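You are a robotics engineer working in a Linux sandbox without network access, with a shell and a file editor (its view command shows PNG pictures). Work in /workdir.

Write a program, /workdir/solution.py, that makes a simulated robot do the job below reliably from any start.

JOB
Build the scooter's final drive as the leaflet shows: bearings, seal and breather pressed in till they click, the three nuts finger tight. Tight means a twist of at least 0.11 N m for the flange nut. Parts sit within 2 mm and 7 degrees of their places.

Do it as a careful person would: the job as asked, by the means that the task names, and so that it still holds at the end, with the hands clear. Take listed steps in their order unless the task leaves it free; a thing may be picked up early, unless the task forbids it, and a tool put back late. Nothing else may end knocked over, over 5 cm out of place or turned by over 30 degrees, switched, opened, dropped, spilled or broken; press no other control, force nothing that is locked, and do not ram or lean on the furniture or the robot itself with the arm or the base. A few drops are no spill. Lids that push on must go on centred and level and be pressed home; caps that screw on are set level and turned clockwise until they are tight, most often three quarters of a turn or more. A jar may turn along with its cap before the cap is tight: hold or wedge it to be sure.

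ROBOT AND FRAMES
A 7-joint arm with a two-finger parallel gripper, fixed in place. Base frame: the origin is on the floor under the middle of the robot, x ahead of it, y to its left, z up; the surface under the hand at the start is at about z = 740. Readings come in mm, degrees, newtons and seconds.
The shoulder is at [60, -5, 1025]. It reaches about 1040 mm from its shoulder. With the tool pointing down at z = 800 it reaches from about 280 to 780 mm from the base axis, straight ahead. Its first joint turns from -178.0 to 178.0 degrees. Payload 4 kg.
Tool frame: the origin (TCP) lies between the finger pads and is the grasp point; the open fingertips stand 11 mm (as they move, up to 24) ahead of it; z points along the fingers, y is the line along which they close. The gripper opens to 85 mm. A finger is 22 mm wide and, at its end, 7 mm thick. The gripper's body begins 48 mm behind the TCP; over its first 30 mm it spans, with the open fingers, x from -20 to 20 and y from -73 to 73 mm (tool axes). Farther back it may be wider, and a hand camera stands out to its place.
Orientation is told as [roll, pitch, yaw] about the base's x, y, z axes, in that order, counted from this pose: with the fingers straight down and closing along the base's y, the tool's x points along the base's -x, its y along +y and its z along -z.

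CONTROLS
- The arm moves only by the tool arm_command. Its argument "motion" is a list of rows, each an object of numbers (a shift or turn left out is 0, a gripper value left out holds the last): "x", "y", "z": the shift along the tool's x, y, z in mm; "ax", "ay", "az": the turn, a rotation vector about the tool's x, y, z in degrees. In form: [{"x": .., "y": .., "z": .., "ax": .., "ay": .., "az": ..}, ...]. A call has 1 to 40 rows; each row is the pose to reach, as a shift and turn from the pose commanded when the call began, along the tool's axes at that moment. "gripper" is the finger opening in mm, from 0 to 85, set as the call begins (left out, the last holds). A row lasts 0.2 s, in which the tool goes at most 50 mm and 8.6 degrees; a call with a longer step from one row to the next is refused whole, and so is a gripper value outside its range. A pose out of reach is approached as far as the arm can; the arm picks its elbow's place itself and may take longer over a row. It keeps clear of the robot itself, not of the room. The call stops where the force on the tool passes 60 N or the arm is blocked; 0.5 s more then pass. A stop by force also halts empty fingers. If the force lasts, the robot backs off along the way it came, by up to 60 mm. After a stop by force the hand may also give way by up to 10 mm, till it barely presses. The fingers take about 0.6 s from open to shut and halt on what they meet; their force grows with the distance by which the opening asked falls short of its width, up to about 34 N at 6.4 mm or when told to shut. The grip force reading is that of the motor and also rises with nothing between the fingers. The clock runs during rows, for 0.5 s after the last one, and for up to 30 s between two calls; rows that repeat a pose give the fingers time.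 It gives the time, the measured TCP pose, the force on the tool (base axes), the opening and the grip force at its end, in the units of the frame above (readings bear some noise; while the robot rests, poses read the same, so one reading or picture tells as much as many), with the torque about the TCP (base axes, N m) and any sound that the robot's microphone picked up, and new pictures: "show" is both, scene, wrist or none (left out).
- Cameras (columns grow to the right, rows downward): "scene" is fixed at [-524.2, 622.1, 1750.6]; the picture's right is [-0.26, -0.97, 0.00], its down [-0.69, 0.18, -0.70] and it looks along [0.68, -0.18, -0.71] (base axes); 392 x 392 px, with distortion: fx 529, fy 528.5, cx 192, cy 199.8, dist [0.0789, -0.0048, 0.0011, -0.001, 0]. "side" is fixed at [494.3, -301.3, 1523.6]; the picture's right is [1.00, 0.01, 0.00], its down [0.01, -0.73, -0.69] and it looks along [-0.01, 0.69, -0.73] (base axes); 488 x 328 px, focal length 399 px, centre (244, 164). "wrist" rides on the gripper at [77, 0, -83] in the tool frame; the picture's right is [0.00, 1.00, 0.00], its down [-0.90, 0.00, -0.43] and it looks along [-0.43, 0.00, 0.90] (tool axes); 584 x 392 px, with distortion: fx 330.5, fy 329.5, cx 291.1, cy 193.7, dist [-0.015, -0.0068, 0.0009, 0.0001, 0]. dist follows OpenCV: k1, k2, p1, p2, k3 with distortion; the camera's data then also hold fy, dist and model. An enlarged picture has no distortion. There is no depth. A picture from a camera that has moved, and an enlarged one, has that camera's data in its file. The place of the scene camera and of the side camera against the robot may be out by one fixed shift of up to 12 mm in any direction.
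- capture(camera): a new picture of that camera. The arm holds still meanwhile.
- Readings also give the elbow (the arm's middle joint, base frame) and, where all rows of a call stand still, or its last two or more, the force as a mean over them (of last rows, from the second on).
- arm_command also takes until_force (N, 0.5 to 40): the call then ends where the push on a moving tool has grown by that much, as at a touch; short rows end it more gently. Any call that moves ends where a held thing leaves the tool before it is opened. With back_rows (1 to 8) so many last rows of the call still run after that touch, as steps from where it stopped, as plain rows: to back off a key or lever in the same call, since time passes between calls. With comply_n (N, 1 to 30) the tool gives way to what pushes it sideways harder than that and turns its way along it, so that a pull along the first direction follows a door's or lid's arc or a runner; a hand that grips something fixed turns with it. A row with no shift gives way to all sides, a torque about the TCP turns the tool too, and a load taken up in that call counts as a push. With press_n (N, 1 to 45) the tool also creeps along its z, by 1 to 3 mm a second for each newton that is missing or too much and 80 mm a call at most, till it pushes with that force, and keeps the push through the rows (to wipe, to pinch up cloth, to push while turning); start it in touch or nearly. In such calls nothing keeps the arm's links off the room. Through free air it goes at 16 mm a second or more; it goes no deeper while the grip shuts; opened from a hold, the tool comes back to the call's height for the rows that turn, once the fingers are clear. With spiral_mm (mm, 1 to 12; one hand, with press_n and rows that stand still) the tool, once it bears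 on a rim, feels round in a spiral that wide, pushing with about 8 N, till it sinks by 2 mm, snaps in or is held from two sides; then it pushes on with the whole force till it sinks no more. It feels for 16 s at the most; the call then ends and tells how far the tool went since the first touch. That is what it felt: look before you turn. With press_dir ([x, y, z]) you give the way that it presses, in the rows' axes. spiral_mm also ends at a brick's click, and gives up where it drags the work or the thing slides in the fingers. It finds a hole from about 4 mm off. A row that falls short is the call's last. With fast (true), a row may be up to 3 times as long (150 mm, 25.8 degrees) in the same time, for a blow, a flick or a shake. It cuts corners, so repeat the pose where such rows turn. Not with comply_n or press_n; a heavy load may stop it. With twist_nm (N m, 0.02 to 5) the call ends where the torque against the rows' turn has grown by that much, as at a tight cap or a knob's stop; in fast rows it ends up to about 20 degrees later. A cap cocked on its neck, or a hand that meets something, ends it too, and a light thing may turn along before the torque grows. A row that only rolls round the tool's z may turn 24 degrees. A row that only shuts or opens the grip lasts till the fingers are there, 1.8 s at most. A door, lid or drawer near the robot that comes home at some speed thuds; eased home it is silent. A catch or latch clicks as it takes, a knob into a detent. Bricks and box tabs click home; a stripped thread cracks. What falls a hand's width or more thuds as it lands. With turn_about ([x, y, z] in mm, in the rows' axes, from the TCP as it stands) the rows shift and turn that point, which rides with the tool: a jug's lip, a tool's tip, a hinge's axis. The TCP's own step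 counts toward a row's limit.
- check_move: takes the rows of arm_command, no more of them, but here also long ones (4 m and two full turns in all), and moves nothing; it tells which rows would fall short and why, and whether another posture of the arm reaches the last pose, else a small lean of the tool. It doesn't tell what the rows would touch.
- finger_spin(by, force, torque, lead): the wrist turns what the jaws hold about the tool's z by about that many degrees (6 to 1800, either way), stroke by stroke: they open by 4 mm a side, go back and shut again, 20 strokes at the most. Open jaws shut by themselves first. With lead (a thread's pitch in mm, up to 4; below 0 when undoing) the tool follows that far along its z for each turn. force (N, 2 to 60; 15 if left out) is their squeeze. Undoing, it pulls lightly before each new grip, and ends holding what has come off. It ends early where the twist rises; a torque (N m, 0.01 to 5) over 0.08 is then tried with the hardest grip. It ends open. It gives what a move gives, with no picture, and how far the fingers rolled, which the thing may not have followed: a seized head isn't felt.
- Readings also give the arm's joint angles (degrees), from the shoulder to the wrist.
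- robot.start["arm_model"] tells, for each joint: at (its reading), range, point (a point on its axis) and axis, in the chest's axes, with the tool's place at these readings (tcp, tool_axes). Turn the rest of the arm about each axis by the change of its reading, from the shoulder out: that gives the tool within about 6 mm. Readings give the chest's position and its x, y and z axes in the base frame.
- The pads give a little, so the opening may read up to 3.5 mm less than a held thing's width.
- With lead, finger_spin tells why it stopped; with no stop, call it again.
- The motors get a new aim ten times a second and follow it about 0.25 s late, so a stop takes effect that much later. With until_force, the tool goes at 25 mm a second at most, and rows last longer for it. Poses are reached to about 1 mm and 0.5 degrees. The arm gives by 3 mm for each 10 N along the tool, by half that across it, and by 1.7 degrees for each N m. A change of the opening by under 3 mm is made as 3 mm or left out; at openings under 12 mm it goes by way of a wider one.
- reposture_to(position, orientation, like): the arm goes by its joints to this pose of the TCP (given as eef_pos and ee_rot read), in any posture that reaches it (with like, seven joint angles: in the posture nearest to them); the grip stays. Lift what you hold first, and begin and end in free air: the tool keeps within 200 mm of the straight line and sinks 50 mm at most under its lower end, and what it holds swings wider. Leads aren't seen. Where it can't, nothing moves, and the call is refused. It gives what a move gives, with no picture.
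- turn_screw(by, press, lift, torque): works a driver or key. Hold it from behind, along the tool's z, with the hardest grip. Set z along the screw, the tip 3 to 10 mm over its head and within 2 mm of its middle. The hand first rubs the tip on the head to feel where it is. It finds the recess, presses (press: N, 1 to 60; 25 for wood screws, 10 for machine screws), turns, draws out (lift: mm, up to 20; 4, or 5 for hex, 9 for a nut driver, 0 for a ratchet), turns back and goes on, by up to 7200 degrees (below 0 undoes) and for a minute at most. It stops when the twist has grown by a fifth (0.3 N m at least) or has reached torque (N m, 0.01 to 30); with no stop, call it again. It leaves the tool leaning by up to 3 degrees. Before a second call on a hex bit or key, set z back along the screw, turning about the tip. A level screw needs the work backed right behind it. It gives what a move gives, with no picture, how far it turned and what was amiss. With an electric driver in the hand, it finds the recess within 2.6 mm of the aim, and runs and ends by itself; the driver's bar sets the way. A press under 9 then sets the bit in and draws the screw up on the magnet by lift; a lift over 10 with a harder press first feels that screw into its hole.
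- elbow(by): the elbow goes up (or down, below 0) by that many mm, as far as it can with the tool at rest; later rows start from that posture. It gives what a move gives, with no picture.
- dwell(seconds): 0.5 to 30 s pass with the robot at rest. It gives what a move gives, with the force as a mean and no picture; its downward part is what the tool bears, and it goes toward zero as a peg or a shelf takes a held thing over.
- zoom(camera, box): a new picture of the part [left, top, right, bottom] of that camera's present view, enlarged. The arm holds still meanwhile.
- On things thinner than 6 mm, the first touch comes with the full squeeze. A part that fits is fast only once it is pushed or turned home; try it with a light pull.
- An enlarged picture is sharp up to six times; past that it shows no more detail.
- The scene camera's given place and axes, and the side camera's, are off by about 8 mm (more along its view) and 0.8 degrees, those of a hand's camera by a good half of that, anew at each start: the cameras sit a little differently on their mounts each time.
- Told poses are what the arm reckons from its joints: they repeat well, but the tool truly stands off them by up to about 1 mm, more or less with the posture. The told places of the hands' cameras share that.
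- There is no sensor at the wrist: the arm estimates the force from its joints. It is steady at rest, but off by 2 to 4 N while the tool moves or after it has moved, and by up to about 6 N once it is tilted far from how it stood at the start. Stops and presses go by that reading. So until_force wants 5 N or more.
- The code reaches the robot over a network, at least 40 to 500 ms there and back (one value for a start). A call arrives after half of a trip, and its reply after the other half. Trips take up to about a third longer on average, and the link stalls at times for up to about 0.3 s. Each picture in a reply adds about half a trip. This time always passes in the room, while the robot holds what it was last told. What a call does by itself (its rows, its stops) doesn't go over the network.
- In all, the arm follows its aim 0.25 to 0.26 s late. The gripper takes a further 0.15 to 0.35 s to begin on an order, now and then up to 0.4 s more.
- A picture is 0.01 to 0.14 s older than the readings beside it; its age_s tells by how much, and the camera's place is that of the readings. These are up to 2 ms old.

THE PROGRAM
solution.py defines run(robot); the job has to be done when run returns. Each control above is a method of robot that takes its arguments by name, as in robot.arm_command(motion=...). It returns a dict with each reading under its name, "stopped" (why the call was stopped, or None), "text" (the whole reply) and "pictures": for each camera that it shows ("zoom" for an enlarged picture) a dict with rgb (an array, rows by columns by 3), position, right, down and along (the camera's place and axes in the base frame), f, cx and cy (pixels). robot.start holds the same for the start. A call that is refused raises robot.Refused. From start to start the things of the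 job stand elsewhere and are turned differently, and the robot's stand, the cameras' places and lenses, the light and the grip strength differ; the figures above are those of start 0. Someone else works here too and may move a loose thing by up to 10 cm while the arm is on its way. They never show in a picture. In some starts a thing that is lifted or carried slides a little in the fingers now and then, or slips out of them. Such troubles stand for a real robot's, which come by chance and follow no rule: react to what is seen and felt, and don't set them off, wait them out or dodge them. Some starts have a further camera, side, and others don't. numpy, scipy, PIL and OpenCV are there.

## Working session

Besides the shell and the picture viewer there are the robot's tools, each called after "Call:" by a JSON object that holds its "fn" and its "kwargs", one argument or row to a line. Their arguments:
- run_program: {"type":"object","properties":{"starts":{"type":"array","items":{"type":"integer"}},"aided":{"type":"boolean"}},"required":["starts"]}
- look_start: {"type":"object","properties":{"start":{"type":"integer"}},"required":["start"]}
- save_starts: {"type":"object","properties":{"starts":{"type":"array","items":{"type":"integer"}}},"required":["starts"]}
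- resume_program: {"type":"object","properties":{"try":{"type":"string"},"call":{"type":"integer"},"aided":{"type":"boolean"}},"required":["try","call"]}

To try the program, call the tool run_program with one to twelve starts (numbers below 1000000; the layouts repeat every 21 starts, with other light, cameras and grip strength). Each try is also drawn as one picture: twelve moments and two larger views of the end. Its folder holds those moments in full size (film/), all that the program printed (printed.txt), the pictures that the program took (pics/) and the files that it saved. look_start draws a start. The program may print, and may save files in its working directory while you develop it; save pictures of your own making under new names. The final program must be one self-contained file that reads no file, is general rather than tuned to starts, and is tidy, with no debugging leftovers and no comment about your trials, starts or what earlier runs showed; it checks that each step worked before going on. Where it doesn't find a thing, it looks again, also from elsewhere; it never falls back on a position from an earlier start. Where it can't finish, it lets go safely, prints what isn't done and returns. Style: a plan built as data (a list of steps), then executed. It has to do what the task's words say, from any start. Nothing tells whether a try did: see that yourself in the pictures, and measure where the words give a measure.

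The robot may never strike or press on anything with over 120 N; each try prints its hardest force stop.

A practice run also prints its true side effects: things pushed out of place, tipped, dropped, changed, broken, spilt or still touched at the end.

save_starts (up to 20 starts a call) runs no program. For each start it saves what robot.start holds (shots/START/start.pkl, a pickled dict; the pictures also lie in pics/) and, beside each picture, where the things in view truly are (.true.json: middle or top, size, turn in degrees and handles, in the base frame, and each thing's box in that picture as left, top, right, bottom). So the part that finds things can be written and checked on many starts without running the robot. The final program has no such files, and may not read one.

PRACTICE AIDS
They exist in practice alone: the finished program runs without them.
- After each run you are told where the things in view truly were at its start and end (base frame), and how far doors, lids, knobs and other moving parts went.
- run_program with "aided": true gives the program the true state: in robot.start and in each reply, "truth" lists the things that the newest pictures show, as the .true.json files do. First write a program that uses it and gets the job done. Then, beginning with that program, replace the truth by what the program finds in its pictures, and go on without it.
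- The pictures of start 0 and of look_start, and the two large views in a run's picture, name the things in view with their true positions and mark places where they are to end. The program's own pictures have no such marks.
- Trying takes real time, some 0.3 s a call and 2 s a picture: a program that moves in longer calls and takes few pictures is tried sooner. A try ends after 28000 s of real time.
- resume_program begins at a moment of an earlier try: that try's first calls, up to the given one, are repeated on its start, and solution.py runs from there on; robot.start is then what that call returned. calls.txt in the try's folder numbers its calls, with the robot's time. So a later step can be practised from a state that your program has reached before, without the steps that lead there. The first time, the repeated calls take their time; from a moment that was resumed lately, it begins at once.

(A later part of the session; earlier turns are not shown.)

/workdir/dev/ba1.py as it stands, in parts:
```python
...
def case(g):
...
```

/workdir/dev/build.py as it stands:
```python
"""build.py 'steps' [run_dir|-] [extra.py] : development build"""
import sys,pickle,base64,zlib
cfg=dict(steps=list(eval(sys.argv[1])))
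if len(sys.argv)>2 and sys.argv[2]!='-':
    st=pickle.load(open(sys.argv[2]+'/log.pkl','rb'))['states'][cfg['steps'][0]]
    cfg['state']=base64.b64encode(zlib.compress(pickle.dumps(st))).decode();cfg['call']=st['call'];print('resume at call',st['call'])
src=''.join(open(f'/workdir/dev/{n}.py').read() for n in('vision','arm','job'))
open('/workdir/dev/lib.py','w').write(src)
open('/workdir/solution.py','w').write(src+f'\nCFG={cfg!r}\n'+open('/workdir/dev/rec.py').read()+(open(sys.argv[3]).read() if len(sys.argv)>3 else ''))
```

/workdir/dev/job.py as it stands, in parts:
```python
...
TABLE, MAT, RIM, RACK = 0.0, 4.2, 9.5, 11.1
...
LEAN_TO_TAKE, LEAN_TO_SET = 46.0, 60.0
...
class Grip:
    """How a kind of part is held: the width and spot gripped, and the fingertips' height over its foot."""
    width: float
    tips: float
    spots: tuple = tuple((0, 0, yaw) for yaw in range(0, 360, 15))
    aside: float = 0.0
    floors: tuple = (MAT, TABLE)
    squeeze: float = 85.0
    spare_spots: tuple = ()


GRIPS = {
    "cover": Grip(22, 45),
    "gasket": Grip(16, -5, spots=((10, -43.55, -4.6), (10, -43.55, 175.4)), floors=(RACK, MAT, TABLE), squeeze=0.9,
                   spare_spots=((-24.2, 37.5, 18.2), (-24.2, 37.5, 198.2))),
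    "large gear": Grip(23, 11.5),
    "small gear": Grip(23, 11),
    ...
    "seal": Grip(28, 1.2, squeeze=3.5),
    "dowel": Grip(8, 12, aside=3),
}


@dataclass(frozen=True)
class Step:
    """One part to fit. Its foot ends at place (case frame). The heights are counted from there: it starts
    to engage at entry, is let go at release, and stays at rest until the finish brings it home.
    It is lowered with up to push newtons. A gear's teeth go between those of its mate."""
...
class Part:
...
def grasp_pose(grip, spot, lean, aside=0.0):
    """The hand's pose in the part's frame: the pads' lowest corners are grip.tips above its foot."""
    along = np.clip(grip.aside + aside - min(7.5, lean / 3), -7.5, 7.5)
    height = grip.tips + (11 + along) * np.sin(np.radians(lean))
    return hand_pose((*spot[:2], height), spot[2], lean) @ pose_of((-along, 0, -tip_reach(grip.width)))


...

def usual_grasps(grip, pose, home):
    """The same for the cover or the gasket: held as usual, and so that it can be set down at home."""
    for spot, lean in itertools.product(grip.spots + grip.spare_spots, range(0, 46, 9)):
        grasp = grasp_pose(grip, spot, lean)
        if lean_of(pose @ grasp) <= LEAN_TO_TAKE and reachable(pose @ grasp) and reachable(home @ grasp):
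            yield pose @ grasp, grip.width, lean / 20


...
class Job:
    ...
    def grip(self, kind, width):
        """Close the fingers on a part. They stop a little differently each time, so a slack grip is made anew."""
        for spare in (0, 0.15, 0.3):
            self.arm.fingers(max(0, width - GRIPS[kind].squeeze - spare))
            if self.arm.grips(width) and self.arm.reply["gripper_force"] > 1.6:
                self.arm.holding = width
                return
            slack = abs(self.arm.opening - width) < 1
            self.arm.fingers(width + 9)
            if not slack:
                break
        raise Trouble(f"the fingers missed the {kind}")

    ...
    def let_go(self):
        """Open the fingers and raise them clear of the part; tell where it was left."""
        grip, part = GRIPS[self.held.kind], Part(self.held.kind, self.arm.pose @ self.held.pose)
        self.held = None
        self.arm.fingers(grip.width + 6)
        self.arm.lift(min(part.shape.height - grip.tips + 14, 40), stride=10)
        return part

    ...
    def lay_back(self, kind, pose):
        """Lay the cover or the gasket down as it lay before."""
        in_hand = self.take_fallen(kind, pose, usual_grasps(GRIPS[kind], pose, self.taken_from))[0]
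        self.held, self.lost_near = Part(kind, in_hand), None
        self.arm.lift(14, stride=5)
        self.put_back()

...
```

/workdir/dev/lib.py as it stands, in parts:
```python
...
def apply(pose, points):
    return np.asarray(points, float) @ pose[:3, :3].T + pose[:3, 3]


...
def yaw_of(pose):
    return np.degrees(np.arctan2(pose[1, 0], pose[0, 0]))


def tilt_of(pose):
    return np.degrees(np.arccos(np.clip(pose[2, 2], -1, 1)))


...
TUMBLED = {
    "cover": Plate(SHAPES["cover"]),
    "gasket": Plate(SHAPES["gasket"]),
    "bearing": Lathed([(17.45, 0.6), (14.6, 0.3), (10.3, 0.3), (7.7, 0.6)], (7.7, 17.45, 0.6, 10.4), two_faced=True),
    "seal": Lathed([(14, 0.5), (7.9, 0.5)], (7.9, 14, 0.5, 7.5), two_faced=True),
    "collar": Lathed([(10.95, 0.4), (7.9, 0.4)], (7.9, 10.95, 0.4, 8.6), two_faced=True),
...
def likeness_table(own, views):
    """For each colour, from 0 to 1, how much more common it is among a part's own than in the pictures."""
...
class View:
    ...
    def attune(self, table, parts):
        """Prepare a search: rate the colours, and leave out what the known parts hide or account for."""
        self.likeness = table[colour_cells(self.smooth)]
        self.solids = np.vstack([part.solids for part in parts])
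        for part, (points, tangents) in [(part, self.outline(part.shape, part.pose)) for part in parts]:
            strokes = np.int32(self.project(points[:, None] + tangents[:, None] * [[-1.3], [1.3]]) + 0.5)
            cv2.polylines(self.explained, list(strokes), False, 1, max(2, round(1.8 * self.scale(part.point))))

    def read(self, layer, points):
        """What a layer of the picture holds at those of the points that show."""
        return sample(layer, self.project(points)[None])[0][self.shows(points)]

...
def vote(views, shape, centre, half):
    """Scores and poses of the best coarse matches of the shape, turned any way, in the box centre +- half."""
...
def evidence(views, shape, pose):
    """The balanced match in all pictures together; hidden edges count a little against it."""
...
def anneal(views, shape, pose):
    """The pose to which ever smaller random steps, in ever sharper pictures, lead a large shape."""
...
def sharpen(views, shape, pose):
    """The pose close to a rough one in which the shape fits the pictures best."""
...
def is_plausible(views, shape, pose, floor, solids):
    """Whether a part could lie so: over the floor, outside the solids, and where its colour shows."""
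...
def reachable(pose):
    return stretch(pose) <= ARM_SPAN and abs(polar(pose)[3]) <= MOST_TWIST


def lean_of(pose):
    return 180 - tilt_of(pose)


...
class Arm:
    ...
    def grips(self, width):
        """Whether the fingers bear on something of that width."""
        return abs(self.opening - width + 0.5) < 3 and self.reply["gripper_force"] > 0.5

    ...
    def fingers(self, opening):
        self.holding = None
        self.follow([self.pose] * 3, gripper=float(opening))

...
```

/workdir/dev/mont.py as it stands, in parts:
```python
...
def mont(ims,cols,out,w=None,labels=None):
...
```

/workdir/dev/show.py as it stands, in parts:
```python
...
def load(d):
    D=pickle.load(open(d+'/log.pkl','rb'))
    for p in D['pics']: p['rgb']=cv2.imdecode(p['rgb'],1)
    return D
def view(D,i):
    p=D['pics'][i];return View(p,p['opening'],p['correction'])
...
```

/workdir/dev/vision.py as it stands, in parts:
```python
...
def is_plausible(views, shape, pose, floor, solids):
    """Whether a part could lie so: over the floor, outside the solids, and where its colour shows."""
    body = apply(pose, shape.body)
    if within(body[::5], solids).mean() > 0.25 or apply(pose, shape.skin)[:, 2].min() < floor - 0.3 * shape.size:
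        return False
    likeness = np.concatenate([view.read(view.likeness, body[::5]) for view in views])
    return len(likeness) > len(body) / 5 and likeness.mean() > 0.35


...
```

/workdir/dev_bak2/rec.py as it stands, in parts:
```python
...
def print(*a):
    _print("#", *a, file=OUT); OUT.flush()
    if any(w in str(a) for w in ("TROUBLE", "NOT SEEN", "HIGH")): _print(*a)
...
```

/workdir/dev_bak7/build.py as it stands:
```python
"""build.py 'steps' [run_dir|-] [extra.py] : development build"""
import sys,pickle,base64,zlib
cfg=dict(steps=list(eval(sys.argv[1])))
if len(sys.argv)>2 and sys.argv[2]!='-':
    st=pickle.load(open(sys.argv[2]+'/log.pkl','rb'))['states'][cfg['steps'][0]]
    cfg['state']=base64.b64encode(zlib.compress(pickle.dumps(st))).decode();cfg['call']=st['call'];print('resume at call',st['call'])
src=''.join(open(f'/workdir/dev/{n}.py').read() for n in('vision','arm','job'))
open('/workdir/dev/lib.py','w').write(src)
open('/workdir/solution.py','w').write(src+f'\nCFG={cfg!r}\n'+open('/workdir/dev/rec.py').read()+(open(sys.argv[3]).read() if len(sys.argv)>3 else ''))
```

Call:
{"fn": "run_program", "kwargs": {
  "starts": [0,3,8,13,17,16],
  "aided": true
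}}

```text
start 0: the program ran to its end; ended at 1378 s after 437 calls; force stops 0; side effects: none; picture: runs/029_start0/film.png
truly, at the start (base frame, mm): gear case on its stand middle [498.0, 455.0, 783.0], turned -42.0 degrees; dark countershaft middle [605.0, 301.0, 770.0], turned -45.0 degrees; long output shaft middle [654.0, 251.0, 785.0], turned -45.0 degrees; golden input shaft middle [668.0, 210.0, 769.0], turned -150.0 degrees; large final gear middle [542.0, 219.0, 754.0], turned -45.0 degrees; smaller counter gear middle [587.0, 100.0, 752.0], turned 132.0 degrees; bronze collar middle [801.0, 238.0, 748.0], turned -134.0 degrees; countershaft washer middle [753.0, 152.0, 752.0], turned -45.0 degrees; case dowel middle [705.0, 104.0, 755.0], turned -45.0 degrees; case dowel middle [663.0, 62.0, 755.0], turned -45.0 degrees; green case gasket middle [177.0, 551.0, 752.0], turned -52.0 degrees; gear case cover middle [293.0, 641.0, 774.0], turned -52.0 degrees; ball bearing middle [653.0, 349.0, 749.0], turned -45.0 degrees; ball bearing middle [681.0, 301.0, 749.0], turned 168.0 degrees; ball bearing middle [752.0, 250.0, 749.0], turned -45.0 degrees; flange nut middle [239.0, 772.0, 750.0], turned -52.0 degrees
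truly, at the end (base frame, mm): gear case on its stand middle [498.0, 455.0, 783.0], turned -42.0 degrees; dark countershaft middle [605.0, 301.0, 770.0], turned -45.0 degrees; long output shaft middle [530.0, 427.0, 798.0], turned -27.0 degrees; golden input shaft middle [668.0, 210.0, 769.0], turned -150.0 degrees; large final gear middle [542.0, 219.0, 754.0], turned -45.0 degrees; smaller counter gear middle [587.0, 100.0, 752.0], turned 132.0 degrees; bronze collar middle [801.0, 238.0, 748.0], turned -134.0 degrees; countershaft washer middle [753.0, 152.0, 752.0], turned -45.0 degrees; case dowel middle [705.0, 104.0, 755.0], turned -45.0 degrees; case dowel middle [663.0, 62.0, 755.0], turned -45.0 degrees; green case gasket middle [429.0, 479.0, 763.0], turned -52.0 degrees; gear case cover middle [456.0, 525.0, 805.0], turned -22.0 degrees; ball bearing middle [653.0, 349.0, 749.0], turned -45.0 degrees; ball bearing middle [681.0, 301.0, 749.0], turned 168.0 degrees; ball bearing middle [529.0, 427.0, 763.0], turned -16.0 degrees; flange nut middle [239.0, 772.0, 750.0], turned -52.0 degrees
12 dropped
12 the fingers missed the gasket
12 the fingers missed the gasket
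12 the fingers missed the gasket
12 the fingers missed the gasket
12 the fingers missed the gasket
12 the fingers missed the gasket
12 the fingers missed the gasket
12 the fingers missed the gasket
FAILED gasket
13 dropped
13 dropped
13 no cover is to be seen
FAILED cover

start 3: the program ran to its end; ended at 751 s after 278 calls; force stops 0; side effects: gb gasket broken; picture: runs/029_start3/film.png
truly, at the start (base frame, mm): gear case on its stand middle [379.0, 485.0, 783.0], turned -52.0 degrees; dark countershaft middle [482.0, 322.0, 770.0], turned -42.0 degrees; long output shaft middle [534.0, 275.0, 785.0], turned -42.0 degrees; golden input shaft middle [585.0, 199.0, 769.0], turned 171.0 degrees; large final gear middle [423.0, 238.0, 754.0], turned -42.0 degrees; smaller counter gear middle [508.0, 119.0, 752.0], turned -52.0 degrees; bronze collar middle [577.0, 443.0, 744.0], turned -101.0 degrees; countershaft washer middle [637.0, 181.0, 752.0], turned -42.0 degrees; green case gasket middle [96.0, 575.0, 752.0], turned -45.0 degrees; gear case cover middle [196.0, 662.0, 774.0], turned -51.0 degrees; ball bearing middle [518.0, 383.0, 749.0], turned -82.0 degrees; ball bearing middle [580.0, 325.0, 749.0], turned -42.0 degrees; ball bearing middle [631.0, 278.0, 749.0], turned -42.0 degrees; flange nut middle [131.0, 803.0, 750.0], turned -45.0 degrees; flange nut middle [92.0, 764.0, 750.0], turned -45.0 degrees; flange nut middle [53.0, 725.0, 750.0], turned -45.0 degrees
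truly, at the end (base frame, mm): gear case on its stand middle [379.0, 485.0, 783.0], turned -52.0 degrees; dark countershaft middle [482.0, 322.0, 770.0], turned -42.0 degrees; long output shaft middle [405.0, 452.0, 798.0], turned -18.0 degrees; golden input shaft middle [585.0, 199.0, 769.0], turned 171.0 degrees; large final gear middle [423.0, 238.0, 754.0], turned -42.0 degrees; smaller counter gear middle [508.0, 119.0, 752.0], turned -52.0 degrees; bronze collar middle [577.0, 443.0, 744.0], turned -101.0 degrees; countershaft washer middle [637.0, 181.0, 752.0], turned -42.0 degrees; case dowel middle [592.0, 131.0, 755.0], turned -42.0 degrees; green case gasket middle [380.0, 484.0, 769.0], turned -52.0 degrees; gear case cover middle [379.0, 484.0, 799.0], turned -52.0 degrees; ball bearing middle [518.0, 383.0, 749.0], turned -82.0 degrees; ball bearing middle [580.0, 325.0, 749.0], turned -42.0 degrees; ball bearing middle [405.0, 452.0, 763.0], turned -26.0 degrees; flange nut middle [131.0, 802.0, 750.0], turned -45.0 degrees; flange nut middle [92.0, 764.0, 750.0], turned -45.0 degrees
12 dropped
12 dropped
13 dropped
13 dropped

start 8: the program ran to its end; ended at 730 s after 298 calls; force stops 0; side effects: none; picture: runs/029_start8/film.png
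truly, at the start (base frame, mm): gear case on its stand middle [455.0, 353.0, 783.0], turned -121.0 degrees; dark countershaft middle [569.0, 194.0, 770.0], turned -45.0 degrees; long output shaft middle [619.0, 145.0, 785.0], turned -45.0 degrees; golden input shaft middle [701.0, 93.0, 769.0], turned 24.0 degrees; large final gear middle [506.0, 113.0, 754.0], turned -45.0 degrees; smaller counter gear middle [596.0, 29.0, 752.0], turned 141.0 degrees; bronze collar middle [769.0, 229.0, 744.0], turned -84.0 degrees; countershaft washer middle [718.0, 46.0, 752.0], turned -45.0 degrees; case dowel middle [670.0, -2.0, 755.0], turned -45.0 degrees; case dowel middle [627.0, -45.0, 755.0], turned -45.0 degrees; green case gasket middle [149.0, 431.0, 752.0], turned -44.0 degrees; gear case cover middle [251.0, 537.0, 774.0], turned -44.0 degrees; ball bearing middle [826.0, 163.0, 745.0], turned 110.0 degrees; ball bearing middle [709.0, 170.0, 749.0], turned 74.0 degrees; ball bearing middle [583.0, -56.0, 749.0], turned 119.0 degrees; flange nut middle [180.0, 659.0, 750.0], turned -44.0 degrees
truly, at the end (base frame, mm): gear case on its stand middle [455.0, 353.0, 783.0], turned -121.0 degrees; dark countershaft middle [569.0, 194.0, 770.0], turned -45.0 degrees; long output shaft middle [434.0, 317.0, 798.0], turned -27.0 degrees; golden input shaft middle [701.0, 93.0, 769.0], turned 24.0 degrees; large final gear middle [506.0, 113.0, 754.0], turned -45.0 degrees; smaller counter gear middle [596.0, 29.0, 752.0], turned 141.0 degrees; bronze collar middle [769.0, 229.0, 744.0], turned -84.0 degrees; countershaft washer middle [718.0, 46.0, 752.0], turned -45.0 degrees; case dowel middle [670.0, -2.0, 755.0], turned -45.0 degrees; case dowel middle [627.0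, -45.0, 755.0], turned -45.0 degrees; green case gasket middle [455.0, 352.0, 769.0], turned -121.0 degrees; gear case cover middle [324.0, 474.0, 775.0], turned -147.0 degrees; ball bearing middle [434.0, 317.0, 763.0], turned 90.0 degrees; ball bearing middle [709.0, 170.0, 749.0], turned 74.0 degrees; ball bearing middle [583.0, -56.0, 749.0], turned 119.0 degrees; flange nut middle [180.0, 659.0, 750.0], turned -44.0 degrees
12 dropped
12 dropped
13 dropped
13 dropped
13 no cover is to be seen
FAILED cover

start 13: the program ran to its end; ended at 780 s after 280 calls; force stops 0; side effects: gb gasket broken; picture: runs/029_start13/film.png
truly, at the start (base frame, mm): gear case on its stand middle [461.0, 414.0, 783.0], turned -54.0 degrees; dark countershaft middle [563.0, 256.0, 770.0], turned -44.0 degrees; long output shaft middle [614.0, 207.0, 785.0], turned -44.0 degrees; golden input shaft middle [664.0, 158.0, 770.0], turned -44.0 degrees; large final gear middle [502.0, 173.0, 754.0], turned -44.0 degrees; smaller counter gear middle [564.0, 41.0, 752.0], turned -2.0 degrees; bronze collar middle [833.0, 305.0, 744.0], turned 41.0 degrees; countershaft washer middle [714.0, 110.0, 752.0], turned -44.0 degrees; case dowel middle [667.0, 61.0, 755.0], turned -44.0 degrees; case dowel middle [626.0, 18.0, 755.0], turned -44.0 degrees; green case gasket middle [144.0, 532.0, 752.0], turned -43.0 degrees; gear case cover middle [244.0, 640.0, 774.0], turned -43.0 degrees; ball bearing middle [611.0, 332.0, 749.0], turned 6.0 degrees; ball bearing middle [661.0, 256.0, 749.0], turned -44.0 degrees; ball bearing middle [711.0, 207.0, 749.0], turned -44.0 degrees; flange nut middle [133.0, 720.0, 750.0], turned -43.0 degrees
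truly, at the end (base frame, mm): gear case on its stand middle [461.0, 414.0, 783.0], turned -54.0 degrees; dark countershaft middle [563.0, 256.0, 770.0], turned -44.0 degrees; long output shaft middle [486.0, 380.0, 798.0], turned -24.0 degrees; golden input shaft middle [664.0, 158.0, 770.0], turned -44.0 degrees; large final gear middle [502.0, 173.0, 754.0], turned -44.0 degrees; smaller counter gear middle [564.0, 41.0, 752.0], turned -2.0 degrees; bronze collar middle [833.0, 305.0, 744.0], turned 41.0 degrees; countershaft washer middle [714.0, 110.0, 752.0], turned -44.0 degrees; case dowel middle [667.0, 61.0, 755.0], turned -44.0 degrees; case dowel middle [626.0, 18.0, 755.0], turned -44.0 degrees; green case gasket middle [462.0, 413.0, 769.0], turned -54.0 degrees; gear case cover middle [462.0, 413.0, 799.0], turned -54.0 degrees; ball bearing middle [611.0, 332.0, 749.0], turned 6.0 degrees; ball bearing middle [661.0, 256.0, 749.0], turned -44.0 degrees; ball bearing middle [486.0, 380.0, 763.0], turned -19.0 degrees; flange nut middle [170.0, 761.0, 750.0], turned -43.0 degrees
12 dropped
12 dropped
13 dropped
13 dropped

start 17: the program ran to its end; ended at 1436 s after 441 calls; force stops 0; side effects: none; picture: runs/029_start17/film.png
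truly, at the start (base frame, mm): gear case on its stand middle [592.0, 26.0, 783.0], turned -80.0 degrees; dark countershaft middle [540.0, -165.0, 770.0], turned -90.0 degrees; long output shaft middle [540.0, -235.0, 785.0], turned -90.0 degrees; golden input shaft middle [552.0, -320.0, 769.0], turned -43.0 degrees; large final gear middle [438.0, -178.0, 754.0], turned -90.0 degrees; smaller counter gear middle [407.0, -284.0, 752.0], turned 163.0 degrees; bronze collar middle [663.0, -327.0, 744.0], turned 53.0 degrees; countershaft washer middle [540.0, -375.0, 752.0], turned -90.0 degrees; case dowel middle [472.0, -375.0, 755.0], turned -90.0 degrees; case dowel middle [412.0, -375.0, 755.0], turned -90.0 degrees; green case gasket middle [416.0, 313.0, 752.0], turned -91.0 degrees; gear case cover middle [563.0, 310.0, 774.0], turned -91.0 degrees; ball bearing middle [629.0, -144.0, 749.0], turned 32.0 degrees; ball bearing middle [608.0, -235.0, 749.0], turned -90.0 degrees; ball bearing middle [608.0, -305.0, 749.0], turned -90.0 degrees; flange nut middle [604.0, 445.0, 750.0], turned -91.0 degrees
truly, at the end (base frame, mm): gear case on its stand middle [592.0, 26.0, 783.0], turned -80.0 degrees; dark countershaft middle [540.0, -165.0, 770.0], turned -90.0 degrees; long output shaft middle [599.0, -15.0, 798.0], turned -65.0 degrees; golden input shaft middle [552.0, -320.0, 769.0], turned -43.0 degrees; large final gear middle [438.0, -178.0, 754.0], turned -90.0 degrees; smaller counter gear middle [407.0, -284.0, 752.0], turned 163.0 degrees; bronze collar middle [663.0, -327.0, 744.0], turned 53.0 degrees; countershaft washer middle [540.0, -375.0, 752.0], turned -90.0 degrees; case dowel middle [472.0, -375.0, 755.0], turned -90.0 degrees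; case dowel middle [412.0, -375.0, 755.0], turned -90.0 degrees; green case gasket middle [573.0, 97.0, 759.0], turned -78.0 degrees; gear case cover middle [673.0, 88.0, 771.0], turned -50.0 degrees; ball bearing middle [629.0, -144.0, 749.0], turned 32.0 degrees; ball bearing middle [608.0, -235.0, 749.0], turned -90.0 degrees; ball bearing middle [599.0, -15.0, 763.0], turned -64.0 degrees; flange nut middle [604.0, 445.0, 750.0], turned -91.0 degrees
12 dropped
12 the fingers missed the gasket
12 the fingers missed the gasket
12 the fingers missed the gasket
12 the fingers missed the gasket
12 the fingers missed the gasket
12 the fingers missed the gasket
12 the fingers missed the gasket
12 the fingers missed the gasket
FAILED gasket
13 dropped
13 dropped
13 no cover is to be seen
FAILED cover

start 16: the program ran to its end; ended at 701 s after 276 calls; force stops 0; side effects: none; picture: runs/029_start16/film.png
truly, at the start (base frame, mm): gear case on its stand middle [464.0, 427.0, 783.0], turned -48.0 degrees; dark countershaft middle [569.0, 265.0, 770.0], turned -45.0 degrees; long output shaft middle [619.0, 216.0, 785.0], turned -45.0 degrees; golden input shaft middle [579.0, 23.0, 769.0], turned -122.0 degrees; large final gear middle [506.0, 184.0, 754.0], turned -45.0 degrees; smaller counter gear middle [622.0, 96.0, 752.0], turned 43.0 degrees; bronze collar middle [750.0, 301.0, 744.0], turned 81.0 degrees; countershaft washer middle [718.0, 117.0, 752.0], turned -45.0 degrees; case dowel middle [670.0, 69.0, 755.0], turned -45.0 degrees; green case gasket middle [153.0, 528.0, 752.0], turned -41.0 degrees; gear case cover middle [248.0, 639.0, 774.0], turned -41.0 degrees; ball bearing middle [617.0, 313.0, 749.0], turned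 -45.0 degrees; ball bearing middle [532.0, 78.0, 749.0], turned -112.0 degrees; ball bearing middle [716.0, 214.0, 749.0], turned -45.0 degrees; flange nut middle [170.0, 757.0, 750.0], turned -41.0 degrees; flange nut middle [134.0, 715.0, 750.0], turned -41.0 degrees
truly, at the end (base frame, mm): gear case on its stand middle [464.0, 427.0, 783.0], turned -48.0 degrees; dark countershaft middle [569.0, 265.0, 770.0], turned -45.0 degrees; long output shaft middle [492.0, 396.0, 798.0], turned -18.0 degrees; golden input shaft middle [579.0, 23.0, 769.0], turned -122.0 degrees; large final gear middle [506.0, 184.0, 754.0], turned -45.0 degrees; smaller counter gear middle [622.0, 96.0, 752.0], turned 43.0 degrees; bronze collar middle [750.0, 301.0, 744.0], turned 81.0 degrees; countershaft washer middle [718.0, 117.0, 752.0], turned -45.0 degrees; case dowel middle [670.0, 69.0, 755.0], turned -45.0 degrees; case dowel middle [627.0, 26.0, 755.0], turned -45.0 degrees; green case gasket middle [464.0, 425.0, 769.0], turned -48.0 degrees; gear case cover middle [465.0, 426.0, 799.0], turned -48.0 degrees; ball bearing middle [617.0, 313.0, 749.0], turned -45.0 degrees; ball bearing middle [532.0, 78.0, 749.0], turned -112.0 degrees; ball bearing middle [492.0, 395.0, 763.0], turned -19.0 degrees; flange nut middle [170.0, 757.0, 750.0], turned -41.0 degrees
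12 dropped
12 dropped
13 dropped
13 dropped
```

```bash
cd /workdir; for s in 0 3 8 13 17 16; do echo "--- $s"; grep -E "^# (tumbled|close|DROP|FAILED|plan_cross)|^=== step 1[23]" runs/029_start$s/trace.txt | sed -e 's/np.float64//g' -e 's/^# //' -e 's/array//' | awk '!seen[substr($0,1,22)]++' | cut -c1-170 | awk '/^tumbled/{n++; if (n>2 && last=="x") next} {print}' | grep -v -E "^tumbled [3-7] .*XX" | head -24; done
```

```text
--- 0
=== step 12 gasket from call 72
DROP gasket 0.93
tumbled 0 [33, 34, 35, 36, 37] cpu 69 [(0.85, [455.6, 489.3, 763.6], 11, -45), (0.29, [454.2, 489.3, 771.7], 6, -43)] truth [([456.0, 489.0, 762.0], 11)]
close [38, 39, 40, 33, 34] 0.88 [455.5, 489.2, 763.6] 11 -45
plan_cross_grasp (([ 51., 584., 780.,  80.,  -9.,   5.]), 16, 'room -3.4', 'low 11.7') cpu 0
tumbled 1 [41, 42, 43, 44, 45] cpu 72 [(0.88, [455.5, 489.3, 763.6], 11, -45)] truth [([456.0, 489.0, 762.0], 11)]
close [46, 47, 48, 41, 42] 0.88 [455.6, 489.1, 763.7] 11 -45
tumbled 2 [49, 50, 51, 52, 53] cpu 79 [(0.88, [455.6, 489.4, 763.7], 11, -45), (0.26, [481.7, 459.2, 771.2], 13, 136), (0.23, [479.0, 457.6, 763.6], 21, 132)] truth [([45
close [54, 55, 56, 49, 50] 0.88 [455.5, 489.4, 763.4] 11 -45
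tumbled 3 [57, 58, 59, 60, 61] cpu 76 [(0.88, [455.7, 489.1, 763.7], 11, -45)] truth [([456.0, 489.0, 762.0], 11)]
close [62, 63, 64, 57, 58] 0.88 [455.6, 489.2, 763.5] 11 -45
tumbled 4 [65, 66, 67, 68, 69] cpu 70 [(0.88, [455.5, 489.2, 763.7], 11, -45), (0.58, [456.6, 489.1, 759.1], 15, -46), (0.23, [479.1, 457.5, 763.6], 21, 132)] truth [([45
close [70, 71, 72, 65, 66] 0.88 [455.5, 489.3, 763.5] 11 -45
tumbled 5 [73, 74, 75, 76, 77] cpu 70 [(0.88, [455.6, 489.2, 763.9], 11, -45)] truth [([456.0, 489.0, 762.0], 11)]
close [78, 79, 80, 73, 74] 0.87 [455.5, 489.2, 763.4] 11 -45
tumbled 6 [81, 82, 83, 84, 85] cpu 74 [(0.87, [455.6, 489.2, 763.8], 11, -45), (0.49, [456.3, 489.2, 758.2], 6, -44), (0.24, [480.8, 458.4, 767.6], 8, 135)] truth [([456.
close [86, 87, 88, 81, 82] 0.87 [455.5, 489.2, 763.7] 11 -45
tumbled 7 [89, 90, 91, 92, 93] cpu 66 [(0.88, [455.6, 489.2, 763.7], 11, -45)] truth [([456.0, 489.0, 762.0], 11)]
close [94, 95, 96, 89, 90] 0.87 [455.5, 489.2, 763.6] 11 -45
FAILED gasket the fingers missed the gasket
=== step 13 cover from call 320
DROP cover 0.85
tumbled 8 [100, 101, 102, 103, 104] cpu 48 [(0.73, [441.1, 530.2, 802.6], 45, -20), (0.09, [422.2, 523.8, 828.7], 51, -21)] truth [([442.0, 530.0, 802.0], 45)]
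close [105, 106, 107, 100, 101] 0.78 [441.1, 530.1, 802.6] 45 -20
--- 3
=== step 12 gasket from call 70
DROP gasket 0.81
tumbled 0 [33, 34, 35, 36, 37] cpu 68 [(0.88, [329.8, 509.3, 763.7], 15, -67), (0.36, [332.2, 505.4, 771.6], 17, -68)] truth [([331.0, 509.0, 764.0], 14)]
close [38, 39, 40, 33, 34] 0.88 [329.9, 509.3, 763.3] 14 -67
plan_cross_grasp (([ 64., 534., 773.,  46.,   6.,  14.]), 16, 'room 0.6', 'low 3.6') cpu 0
DROP gasket 0.56
tumbled 1 [44, 45, 46, 47, 48] cpu 69 [(0.9, [236.5, 547.8, 771.6], 23, -45)] truth [([238.0, 548.0, 771.0], 23)]
close [49, 50, 51, 44, 45] 0.91 [236.6, 547.9, 771.3] 23 -45
plan_cross_grasp (([ 72., 610., 806.,  80.,   5.,  22.]), 16, 'room 5.0', 'low 35.1') cpu 0
=== step 13 cover from call 177
DROP cover 0.32
tumbled 2 [64, 65, 66, 67, 68] cpu 53 [(0.89, [247.7, 627.6, 777.8], 3, -52), (0.49, [250.6, 630.1, 776.3], 17, -52), (0.42, [246.4, 629.5, 790.2], 12, -52)] truth [([249
close [69, 70, 71, 64, 65] 0.89 [247.8, 627.5, 777.6] 3 -52
DROP cover 0.3
tumbled 3 [75, 76, 77, 78, 79] cpu 54 [(0.89, [236.4, 634.2, 777.3], 3, -51), (0.16, [235.9, 635.6, 797.6], 39, -52), (0.15, [232.0, 634.8, 807.2], 49, -53)] truth [([238
close [80, 81, 82, 75, 76] 0.9 [236.2, 634.0, 777.1] 3 -51
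--- 8
=== step 12 gasket from call 71
DROP gasket 0.47
tumbled 0 [33, 34, 35, 36, 37] cpu 65 [(0.86, [268.6, 428.7, 776.0], 16, -72)] truth [([268.0, 428.0, 775.0], 17)]
close [38, 39, 40, 33, 34] 0.89 [268.5, 429.0, 775.9] 16 -72
plan_cross_grasp (([  67.,  437.,  789., -144.,   -7.,   -3.]), 16, 'room 34.7', 'low 22.3') cpu 0
DROP gasket 0.54
tumbled 1 [44, 45, 46, 47, 48] cpu 69 [(0.85, [285.1, 423.5, 772.9], 22, -74)] truth [([284.0, 422.0, 772.0], 22)]
close [49, 50, 51, 44, 45] 0.89 [285.1, 423.7, 772.8] 22 -74
plan_cross_grasp (([ 64., 439., 789.,  36.,  21.,  -6.]), 16, 'room 36.1', 'low 20.2') cpu 0
=== step 13 cover from call 181
DROP cover 0.91
tumbled 2 [64, 65, 66, 67, 68] cpu 56 [(0.7, [398.0, 426.9, 783.0], 19, -112), (0.12, [408.1, 426.4, 781.3], 46, -105), (0.12, [414.5, 425.5, 788.2], 64, -105)] truth [([
close [69, 70, 71, 64, 65] 0.78 [397.8, 427.1, 782.8] 19 -112
plan_cross_grasp (([ 53., 546., 820.,   1.,  -3.,  19.]), 22, 'room 48.8', 'low 48.8') cpu 0
DROP cover 0.97
tumbled 3 [75, 76, 77, 78, 79] cpu 59 [] truth [([324.0, 474.0, 775.0], 166)]
FAILED cover no cover is to be seen
--- 13
=== step 12 gasket from call 70
DROP gasket 0.32
tumbled 0 [33, 34, 35, 36, 37] cpu 66 [(0.92, [235.3, 521.6, 751.6], 0, -45), (0.43, [236.9, 520.2, 758.2], 14, -45)] truth [([236.0, 521.0, 752.0], 0)]
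close [38, 39, 40, 33, 34] 0.93 [235.2, 521.6, 751.6] 0 -45
plan_cross_grasp (([ 73., 507., 770.,  58.,  -0.,  -0.]), 16, 'room 32.5', 'low 6.1') cpu 0
DROP gasket 0.65
tumbled 1 [44, 45, 46, 47, 48] cpu 70 [(0.87, [337.0, 481.1, 759.5], 19, -52)] truth [([338.0, 480.0, 759.0], 19)]
close [49, 50, 51, 44, 45] 0.89 [336.9, 481.0, 759.3] 19 -52
plan_cross_grasp (([ 61., 591., 789.,  84.,  -4.,  18.]), 16, 'room 35.5', 'low 19.8') cpu 0
=== step 13 cover from call 179
DROP cover 0.22
tumbled 2 [64, 65, 66, 67, 68] cpu 37 [(0.86, [299.0, 602.5, 777.5], 3, -45), (0.43, [297.1, 604.0, 786.8], 9, -44)] truth [([300.0, 602.0, 778.0], 3)]
close [69, 70, 71, 64, 65] 0.86 [298.9, 602.4, 777.6] 3 -45
DROP cover 0.98
tumbled 3 [75, 76, 77, 78, 79] cpu 61 [(0.82, [451.6, 487.7, 805.9], 28, -12), (0.22, [454.7, 487.9, 823.6], 44, -14), (0.17, [480.2, 477.2, 787.6], 29, 155)] truth [([45
close [80, 81, 82, 75, 76] 0.85 [451.6, 487.6, 806.1] 28 -12
plan_cross_grasp (([ 51., 641., 844., -14.,  -1.,  -0.]), 22, 'room 37.0', 'low 80.5') cpu 0
--- 17
=== step 12 gasket from call 70
DROP gasket 0.93
tumbled 0 [33, 34, 35, 36, 37] cpu 67 [(0.86, [578.8, 78.4, 763.8], 11, -82)] truth [([579.0, 77.0, 763.0], 11)]
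close [38, 39, 40, 33, 34] 0.88 [578.9, 78.3, 763.8] 11 -82
plan_cross_grasp (([  8., 480., 780.,  85.,  -9.,   5.]), 16, 'room -3.4', 'low 12.1') cpu 0
tumbled 1 [41, 42, 43, 44, 45] cpu 74 [(0.88, [578.9, 78.3, 763.8], 11, -82), (0.61, [578.3, 78.7, 767.2], 9, -82), (0.25, [578.5, 39.4, 756.1], 30, 94)] truth [([579.0, 
close [46, 47, 48, 41, 42] 0.88 [578.7, 78.3, 763.7] 11 -82
tumbled 2 [49, 50, 51, 52, 53] cpu 77 [(0.88, [578.7, 78.4, 763.7], 11, -82), (0.24, [578.2, 39.7, 756.7], 29, 94)] truth [([579.0, 77.0, 763.0], 11)]
close [54, 55, 56, 49, 50] 0.88 [578.7, 78.4, 763.4] 10 -82
plan_cross_grasp (([ 11., 562., 780., -75.,  10.,  -1.]), 16, 'room -3.9', 'low 13.2') cpu 0
tumbled 3 [57, 58, 59, 60, 61] cpu 80 [(0.88, [578.8, 78.4, 763.8], 11, -82), (0.26, [577.9, 39.5, 758.1], 28, 93)] truth [([579.0, 77.0, 763.0], 11)]
close [62, 63, 64, 57, 58] 0.88 [578.7, 78.4, 763.6] 11 -82
tumbled 4 [65, 66, 67, 68, 69] cpu 69 [(0.88, [578.7, 78.3, 763.8], 11, -82), (0.24, [578.6, 39.5, 757.6], 28, 95)] truth [([579.0, 77.0, 763.0], 11)]
close [70, 71, 72, 65, 66] 0.88 [578.8, 78.4, 763.5] 11 -82
tumbled 5 [73, 74, 75, 76, 77] cpu 66 [(0.88, [578.8, 78.3, 763.8], 10, -82)] truth [([579.0, 77.0, 763.0], 11)]
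close [78, 79, 80, 73, 74] 0.88 [578.8, 78.4, 763.5] 10 -82
tumbled 6 [81, 82, 83, 84, 85] cpu 72 [(0.88, [578.8, 78.4, 763.8], 11, -82), (0.24, [578.1, 39.8, 755.7], 31, 94)] truth [([579.0, 77.0, 763.0], 11)]
close [86, 87, 88, 81, 82] 0.88 [578.8, 78.3, 763.8] 11 -82
tumbled 7 [89, 90, 91, 92, 93] cpu 67 [(0.88, [578.8, 78.6, 763.7], 11, -82), (0.25, [577.9, 39.8, 757.5], 28, 93)] truth [([579.0, 77.0, 763.0], 11)]
close [94, 95, 96, 89, 90] 0.88 [578.8, 78.5, 763.7] 11 -82
FAILED gasket the fingers missed the gasket
=== step 13 cover from call 324
DROP cover 0.63
tumbled 8 [100, 101, 102, 103, 104] cpu 45 [(0.84, [597.9, 143.2, 799.6], 36, -78), (0.12, [586.8, 139.3, 784.1], 45, -78)] truth [([599.0, 142.0, 799.0], 36)]
--- 16
=== step 12 gasket from call 70
DROP gasket 0.68
tumbled 0 [33, 34, 35, 36, 37] cpu 67 [(0.91, [316.4, 500.7, 753.3], 1, -42), (0.27, [370.7, 450.6, 754.6], 1, 137)] truth [([318.0, 499.0, 752.0], 1)]
close [38, 39, 40, 33, 34] 0.93 [316.4, 500.3, 752.6] 1 -42
plan_cross_grasp (([ 63., 518., 771.,  70.,  -1.,   0.]), 16, 'room 29.6', 'low 6.2') cpu 0
DROP gasket 0.83
tumbled 1 [44, 45, 46, 47, 48] cpu 72 [(0.87, [397.2, 467.9, 763.1], 12, -47)] truth [([398.0, 466.0, 762.0], 12)]
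close [49, 50, 51, 44, 45] 0.86 [397.1, 468.2, 762.6] 12 -47
plan_cross_grasp (([ 54., 530., 776.,  75.,   1.,  10.]), 16, 'room 3.2', 'low 8.4') cpu 0
=== step 13 cover from call 177
DROP cover 0.65
tumbled 2 [64, 65, 66, 67, 68] cpu 58 [(0.82, [398.3, 535.8, 797.6], 38, -45), (0.15, [416.2, 515.7, 795.2], 33, -49), (0.06, [422.3, 514.9, 816.5], 48, -41)] truth [([39
close [69, 70, 71, 64, 65] 0.8 [398.4, 535.8, 797.4] 37 -45
DROP cover 0.57
tumbled 3 [75, 76, 77, 78, 79] cpu 60 [(0.81, [395.2, 540.0, 798.3], 39, -49), (0.23, [395.5, 539.3, 790.3], 16, -50), (0.12, [410.7, 519.6, 793.6], 35, -53)] truth [([39
close [80, 81, 82, 75, 76] 0.8 [395.2, 540.0, 798.1] 39 -49
```

```bash
cd /workdir; for s in 3 13 16 8; do echo "--- $s"; sed -n '/=== step 12/,/=== step 13/p' runs/029_start$s/trace.txt | grep -E "'gripper': 1[45]|heard|FORCE|^# (lower|gauge|DROP)" | sed -E 's/^([0-9]+) [0-9]+s arm [0-9]+ /\1 /' | cut -c1-200; done; grep -E "^# (tumbled 9|close)" runs/029_start0/trace.txt | tail -3 | cut -c1-250;  grep -E "^# (tumbled 9|close)" runs/029_start17/trace.txt | tail -2 | cut -c1-250
```

```text
--- 3
77 {'gripper': 15.1} t 160.3 [71.4, 537.8, 770.2] [-0.1, 0.0, -49.4] F [-0.4, 0.6, 0.5] w 16.1 0.8 e 1293  
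79 {'gripper': 14.95} t 163.8 [71.4, 537.8, 770.2] [-0.1, 0.0, -49.4] F [-0.5, 0.6, 0.6] w 16.1 3.2 e 1293  
# DROP gasket 0.81
107 {'gripper': 15.1} t 277.3 [290.5, 481.9, 773.1] [14.0, 6.0, -69.3] F [1.0, 1.2, 2.0] w 16.1 1.4 e 1332  
109 {'gripper': 14.95} t 281.0 [290.4, 482.2, 773.2] [14.2, 6.0, -69.3] F [2.0, 1.4, 3.3] w 16.1 3.4 e 1333  
121 {'gripper': 15.1} t 304.6 [70.5, 536.5, 770.5] [0.0, 0.1, -48.6] F [-0.1, 0.4, 1.9] w 16.1 2.8 e 1295  
# DROP gasket 0.56
149 {'gripper': 15.1} t 415.1 [245.5, 581.4, 805.7] [22.2, 5.3, -27.8] F [0.2, 1.7, 1.3] w 16.8 4.1 e 1327  
161 {'gripper': 15.1} t 439.5 [72.9, 536.3, 769.7] [0.0, -0.1, -46.8] F [-0.4, 0.6, 1.2] w 16.1 1.8 e 1297  
# lower 30.2 
# gauge (np.float64(0.2), False) 
--- 13
77 {'gripper': 15.1} t 166.3 [120.8, 494.6, 769.6] [-0.1, 0.0, -47.5] F [-0.4, 1.4, -0.2] w 16.1 1.0 e 1311  
79 {'gripper': 14.95} t 169.9 [120.8, 494.6, 769.6] [-0.2, 0.0, -47.5] F [-0.4, 1.4, -0.2] w 16.1 3.1 e 1311  
82 {'gripper': 26.0} t 174.9 [259.3, 473.2, 873.3] [-0.1, 0.3, -52.4] F [0.0, 1.4, -0.2] w 25.5 0.0 e 1350  heard: thud
# DROP gasket 0.32
107 {'gripper': 15.1} t 283.7 [211.7, 483.0, 769.5] [0.0, -0.1, -49.6] F [0.1, 0.5, 0.0] w 16.1 0.0 e 1312  
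109 {'gripper': 14.95} t 287.1 [211.7, 483.0, 769.5] [0.0, -0.1, -49.6] F [0.1, 0.6, 0.0] w 16.1 2.5 e 1312  
121 {'gripper': 15.1} t 311.5 [120.9, 493.1, 770.1] [0.1, -0.2, -48.0] F [-0.5, 2.7, -0.2] w 16.1 2.7 e 1315  
# DROP gasket 0.65
149 {'gripper': 15.1} t 424.9 [346.3, 517.2, 790.0] [18.4, -3.7, -34.5] F [0.1, 1.3, -0.1] w 16.9 3.5 e 1319  
161 {'gripper': 15.1} t 450.6 [123.2, 493.4, 770.5] [0.1, 0.1, -46.1] F [-1.2, 0.9, 0.2] w 16.1 1.6 e 1312  
163 {'gripper': 14.95} t 454.2 [123.2, 493.4, 770.5] [0.1, 0.1, -46.1] F [-1.2, 0.9, 0.3] w 16.1 2.6 e 1312  
# lower 30.7 
# gauge (np.float64(0.1), False) 
--- 16
77 {'gripper': 15.1} t 145.7 [130.6, 489.9, 770.4] [0.1, -0.1, -45.1] F [1.7, 0.4, 0.7] w 15.9 0.8 e 1312  
79 {'gripper': 14.95} t 148.8 [130.6, 489.9, 770.5] [0.1, -0.1, -45.1] F [1.6, 0.6, 0.8] w 15.9 3.1 e 1312  
# DROP gasket 0.68
107 {'gripper': 15.1} t 254.9 [294.2, 460.6, 771.6] [0.1, -0.7, -46.7] F [0.6, 1.2, 1.8] w 15.9 0.9 e 1305  
109 {'gripper': 14.95} t 257.6 [294.2, 460.6, 771.6] [0.1, -0.7, -46.7] F [0.8, 1.2, 1.7] w 15.9 2.9 e 1305  
121 {'gripper': 15.1} t 279.5 [129.9, 489.1, 771.1] [-0.2, -0.2, -45.6] F [1.4, 0.4, 1.1] w 15.9 3.5 e 1315  
# DROP gasket 0.83
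149 {'gripper': 15.1} t 386.4 [369.2, 429.8, 776.5] [9.9, 1.5, -50.2] F [1.7, 0.3, 1.1] w 15.9 2.9 e 1326  
161 {'gripper': 15.1} t 409.4 [130.1, 489.9, 771.3] [0.0, -0.1, -44.9] F [0.5, 0.4, 1.4] w 15.9 3.5 e 1314  
# lower 30.9 
# gauge (np.float64(-0.0), False) 
--- 8
78 {'gripper': 15.1} t 156.6 [125.6, 393.9, 771.3] [-0.3, 0.1, -48.1] F [0.6, 2.2, -0.1] w 15.8 0.6 e 1353  
80 {'gripper': 14.95} t 159.6 [125.6, 393.9, 771.4] [-0.3, 0.1, -48.0] F [0.6, 2.2, -0.1] w 15.8 1.9 e 1353  
# DROP gasket 0.47
109 {'gripper': 15.1} t 272.7 [230.3, 402.2, 789.2] [-3.0, -7.1, 102.8] F [1.0, 2.3, 1.7] w 15.8 1.6 e 1367  
111 {'gripper': 14.95} t 275.9 [230.3, 402.1, 789.2] [-3.0, -7.1, 102.8] F [0.8, 2.1, 1.4] w 15.8 3.0 e 1367  
123 {'gripper': 15.1} t 299.8 [125.2, 394.7, 770.5] [-0.1, -0.2, -48.4] F [1.4, 0.9, 0.6] w 15.8 3.2 e 1342  
# DROP gasket 0.54
151 {'gripper': 15.1} t 405.5 [249.2, 395.2, 788.7] [-5.5, 21.0, -78.9] F [0.0, 1.2, -0.4] w 15.8 1.6 e 1348  
153 {'gripper': 14.95} t 408.7 [249.2, 395.2, 788.6] [-5.5, 21.0, -78.9] F [-0.1, 1.1, -0.4] w 15.8 3.2 e 1348  
165 {'gripper': 15.1} t 431.2 [124.4, 395.7, 770.8] [0.0, -0.2, -48.5] F [-0.3, 1.6, 1.1] w 15.8 3.0 e 1348  
# lower 30.2 
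# gauge (np.float64(0.6), False) 
# close [94, 95, 96, 89, 90] 0.87 [455.5, 489.2, 763.6] 11 -45
# close [105, 106, 107, 100, 101] 0.78 [441.1, 530.1, 802.6] 45 -20
# tumbled 9 [111, 112, 113, 114, 115] cpu 47 [(0.05, [447.4, 510.9, 824.7], 57, 161)] truth [([456.0, 525.0, 805.0], 42)]
# close [105, 106, 107, 100, 101] 0.85 [598.0, 143.2, 799.4] 36 -78
# tumbled 9 [111, 112, 113, 114, 115] cpu 47 [] truth [([673.0, 88.0, 771.0], 166)]
```

```bash
cd /workdir; python3 - <<'EOF'
s=open('dev/job.py').read()
s=s.replace('''    squeeze: float = 85.0
    spare_spots: tuple = ()

''','''    squeeze: float = 85.0


def both_ways(*spots):
    return tuple((x, y, yaw + turn) for x, y, yaw in spots for turn in (0, 180))

''',1)
s=s.replace('''spots=((10, -43.55, -4.6), (10, -43.55, 175.4)), floors=(RACK, MAT, TABLE), squeeze=0.9,
                   spare_spots=((-24.2, 37.5, 18.2), (-24.2, 37.5, 198.2))),''','''spots=both_ways((10, -43.55, -4.6)), floors=(RACK, MAT, TABLE), squeeze=0.9),''')
s=s.replace('''    "dowel": Grip(8, 12, aside=3),
}
''','''    "dowel": Grip(8, 12, aside=3),
}
FALLEN_GRIPS = {
    "cover": [GRIPS["cover"]],
    "gasket": [GRIPS["gasket"], Grip(17, -5, spots=both_ways((-24.2, 37.5, 18.2))),
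               Grip(20.4, -5, spots=both_ways((-74, 0, 90), (64, 41, -28), (64, -41, 28)))],
}
''')
s=s.replace('''def usual_grasps(grip, pose, home):
    """The same for the cover or the gasket: held as usual, and so that it can be set down at home."""
    for spot, lean in itertools.product(grip.spots + grip.spare_spots, range(0, 46, 9)):
        grasp = grasp_pose(grip, spot, lean)
        if lean_of(pose @ grasp) <= LEAN_TO_TAKE and reachable(pose @ grasp) and reachable(home @ grasp):
            yield pose @ grasp, grip.width, lean / 20
''','''def usual_grasps(grips, pose, home):
    """The same for the cover or the gasket, held so that it can be set down at home. Earlier grips are better."""
    for rank, grip in enumerate(grips):
        for spot, lean in itertools.product(grip.spots, range(0, 46, 9)):
            grasp = grasp_pose(grip, spot, lean)
            if lean_of(pose @ grasp) <= LEAN_TO_TAKE and reachable(pose @ grasp) and reachable(home @ grasp):
                yield pose @ grasp, grip.width, 1.5 * rank + lean / 20
''')
s=s.replace("usual_grasps(GRIPS[kind], pose, self.taken_from)","usual_grasps(FALLEN_GRIPS[kind], pose, self.taken_from)")
s=s.replace("for spare in (0, 0.15, 0.3):","for spare in np.arange(0, 1.3, 0.15):")
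s=s.replace("slack = abs(self.arm.opening - width) < 1\n","slack = abs(self.arm.opening - width) < 1.8\n")
s=s.replace("        self.arm.fingers(grip.width + 6)\n","        self.arm.fingers(max(grip.width, self.arm.opening) + 6)\n")
open('dev/job.py','w').write(s)
EOF
python3 dev/build.py "range(0,19)"; python3 dev/lint.py dev/lib.py
cat > dev/t40.py <<'EOF'
from t38 import *
d='runs/029_start0';D=load(d);C=D['cases'][9];st=D['states'][13];case=st['d']['case'];sh=TUMBLED['cover']
parts=[Part(*p) for p in [('case',case)]+[(a,case@b) for a,b in st['built'].values()]+[(a,b) for a,b in st['loose'] if a!='cover']]
V=[view(D,i) for i in C['views']];T=likeness_table(st['d']['colours']['cover'],V)
for v in V:v.attune(T,parts)
print([b[0] for b in C['boxes']])
G=sorted([g for b in C['boxes'] for g in vote(V,sh.rough,*b)],key=lambda g:-g[0])
for q,P in G[:10]:
    Q=sharpen(V,sh,anneal(V,sh,P));print('%.2f'%q,apply(P,sh.middle),round(tilt_of(P)),round(yaw_of(P)),'->',apply(Q,sh.middle),round(tilt_of(Q)),round(yaw_of(Q)),'%.2f'%evidence(V,sh,Q),is_plausible(V,sh,Q,C['floor'],C['solids']),np.concatenate([v.read(v.likeness,apply(Q,sh.body)) for v in V]).mean())
mont([np.uint8(v.image) for v in V[:3]],3,'pics/t.png',450)
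EOF
python3 dev/t40.py
```

```text
undefined set()
unused ['run']
Lathed {'solids', 'radius'}
Plate {'height', 'solids', 'radius'}
long lines [] lines 2016
[array([487.03, 470.33, 763.24]), array([487.03, 470.33, 807.24]), array([487.03, 470.33, 851.24])]
0.33 [453.48 532.33 798.89] 54 -31 -> [455.68 525.04 805.89] 42 -22 0.74 False 0.34205583
0.33 [453.48 522.78 795.84] 36 -12 -> [455.68 525.04 805.88] 42 -22 0.74 False 0.34205753
0.29 [453.48 513.22 839.84] 54 165 -> [447.57 510.92 824.87] 57 160 0.05 True 0.34825063
0.28 [482.14 513.22 812.54] 54 165 -> [453.96 526.64 807.22] 41 169 0.07 False 0.327983
0.27 [434.36 503.67 785.24] 54 -36 -> [443.97 509.01 800.98] 41 -34 0.06 False 0.34312463
0.27 [415.25 541.89 785.24] 54 -19 -> [433.4  538.5  795.84] 49 -34 0.07 False 0.3509207
0.26 [443.92 522.78 829.24] 54 -41 -> [441.47 518.75 835.43] 59 -36 0.04 False 0.3136964
0.26 [434.36 532.33 768.54] 18 -31 -> [436.13 524.25 767.96] 26 -33 0.07 False 0.33427584
0.25 [472.59 484.56 842.89] 54 -20 -> [475.52 475.48 834.75] 65 -9 0.05 False 0.28681168
0.25 [501.25 532.33 782.19] 54 -113 -> [504.84 527.97 767.15] 53 -108 0.13 False 0.28886667
```

```bash
cd /workdir; python3 - <<'EOF'
s=open('dev/vision.py').read()
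s=s.replace("likeness.mean() > 0.35","likeness.mean() > (0.15 if isinstance(shape, Plate) else 0.35)")
open('dev/vision.py','w').write(s)
EOF
python3 dev/build.py "range(0,19)"; python3 dev/lint.py dev/lib.py; rm -rf dev_bak8; cp -r dev dev_bak8
```

```text
undefined set()
unused ['run']
Lathed {'radius', 'solids'}
Plate {'height', 'radius', 'solids'}
long lines [] lines 2016
```

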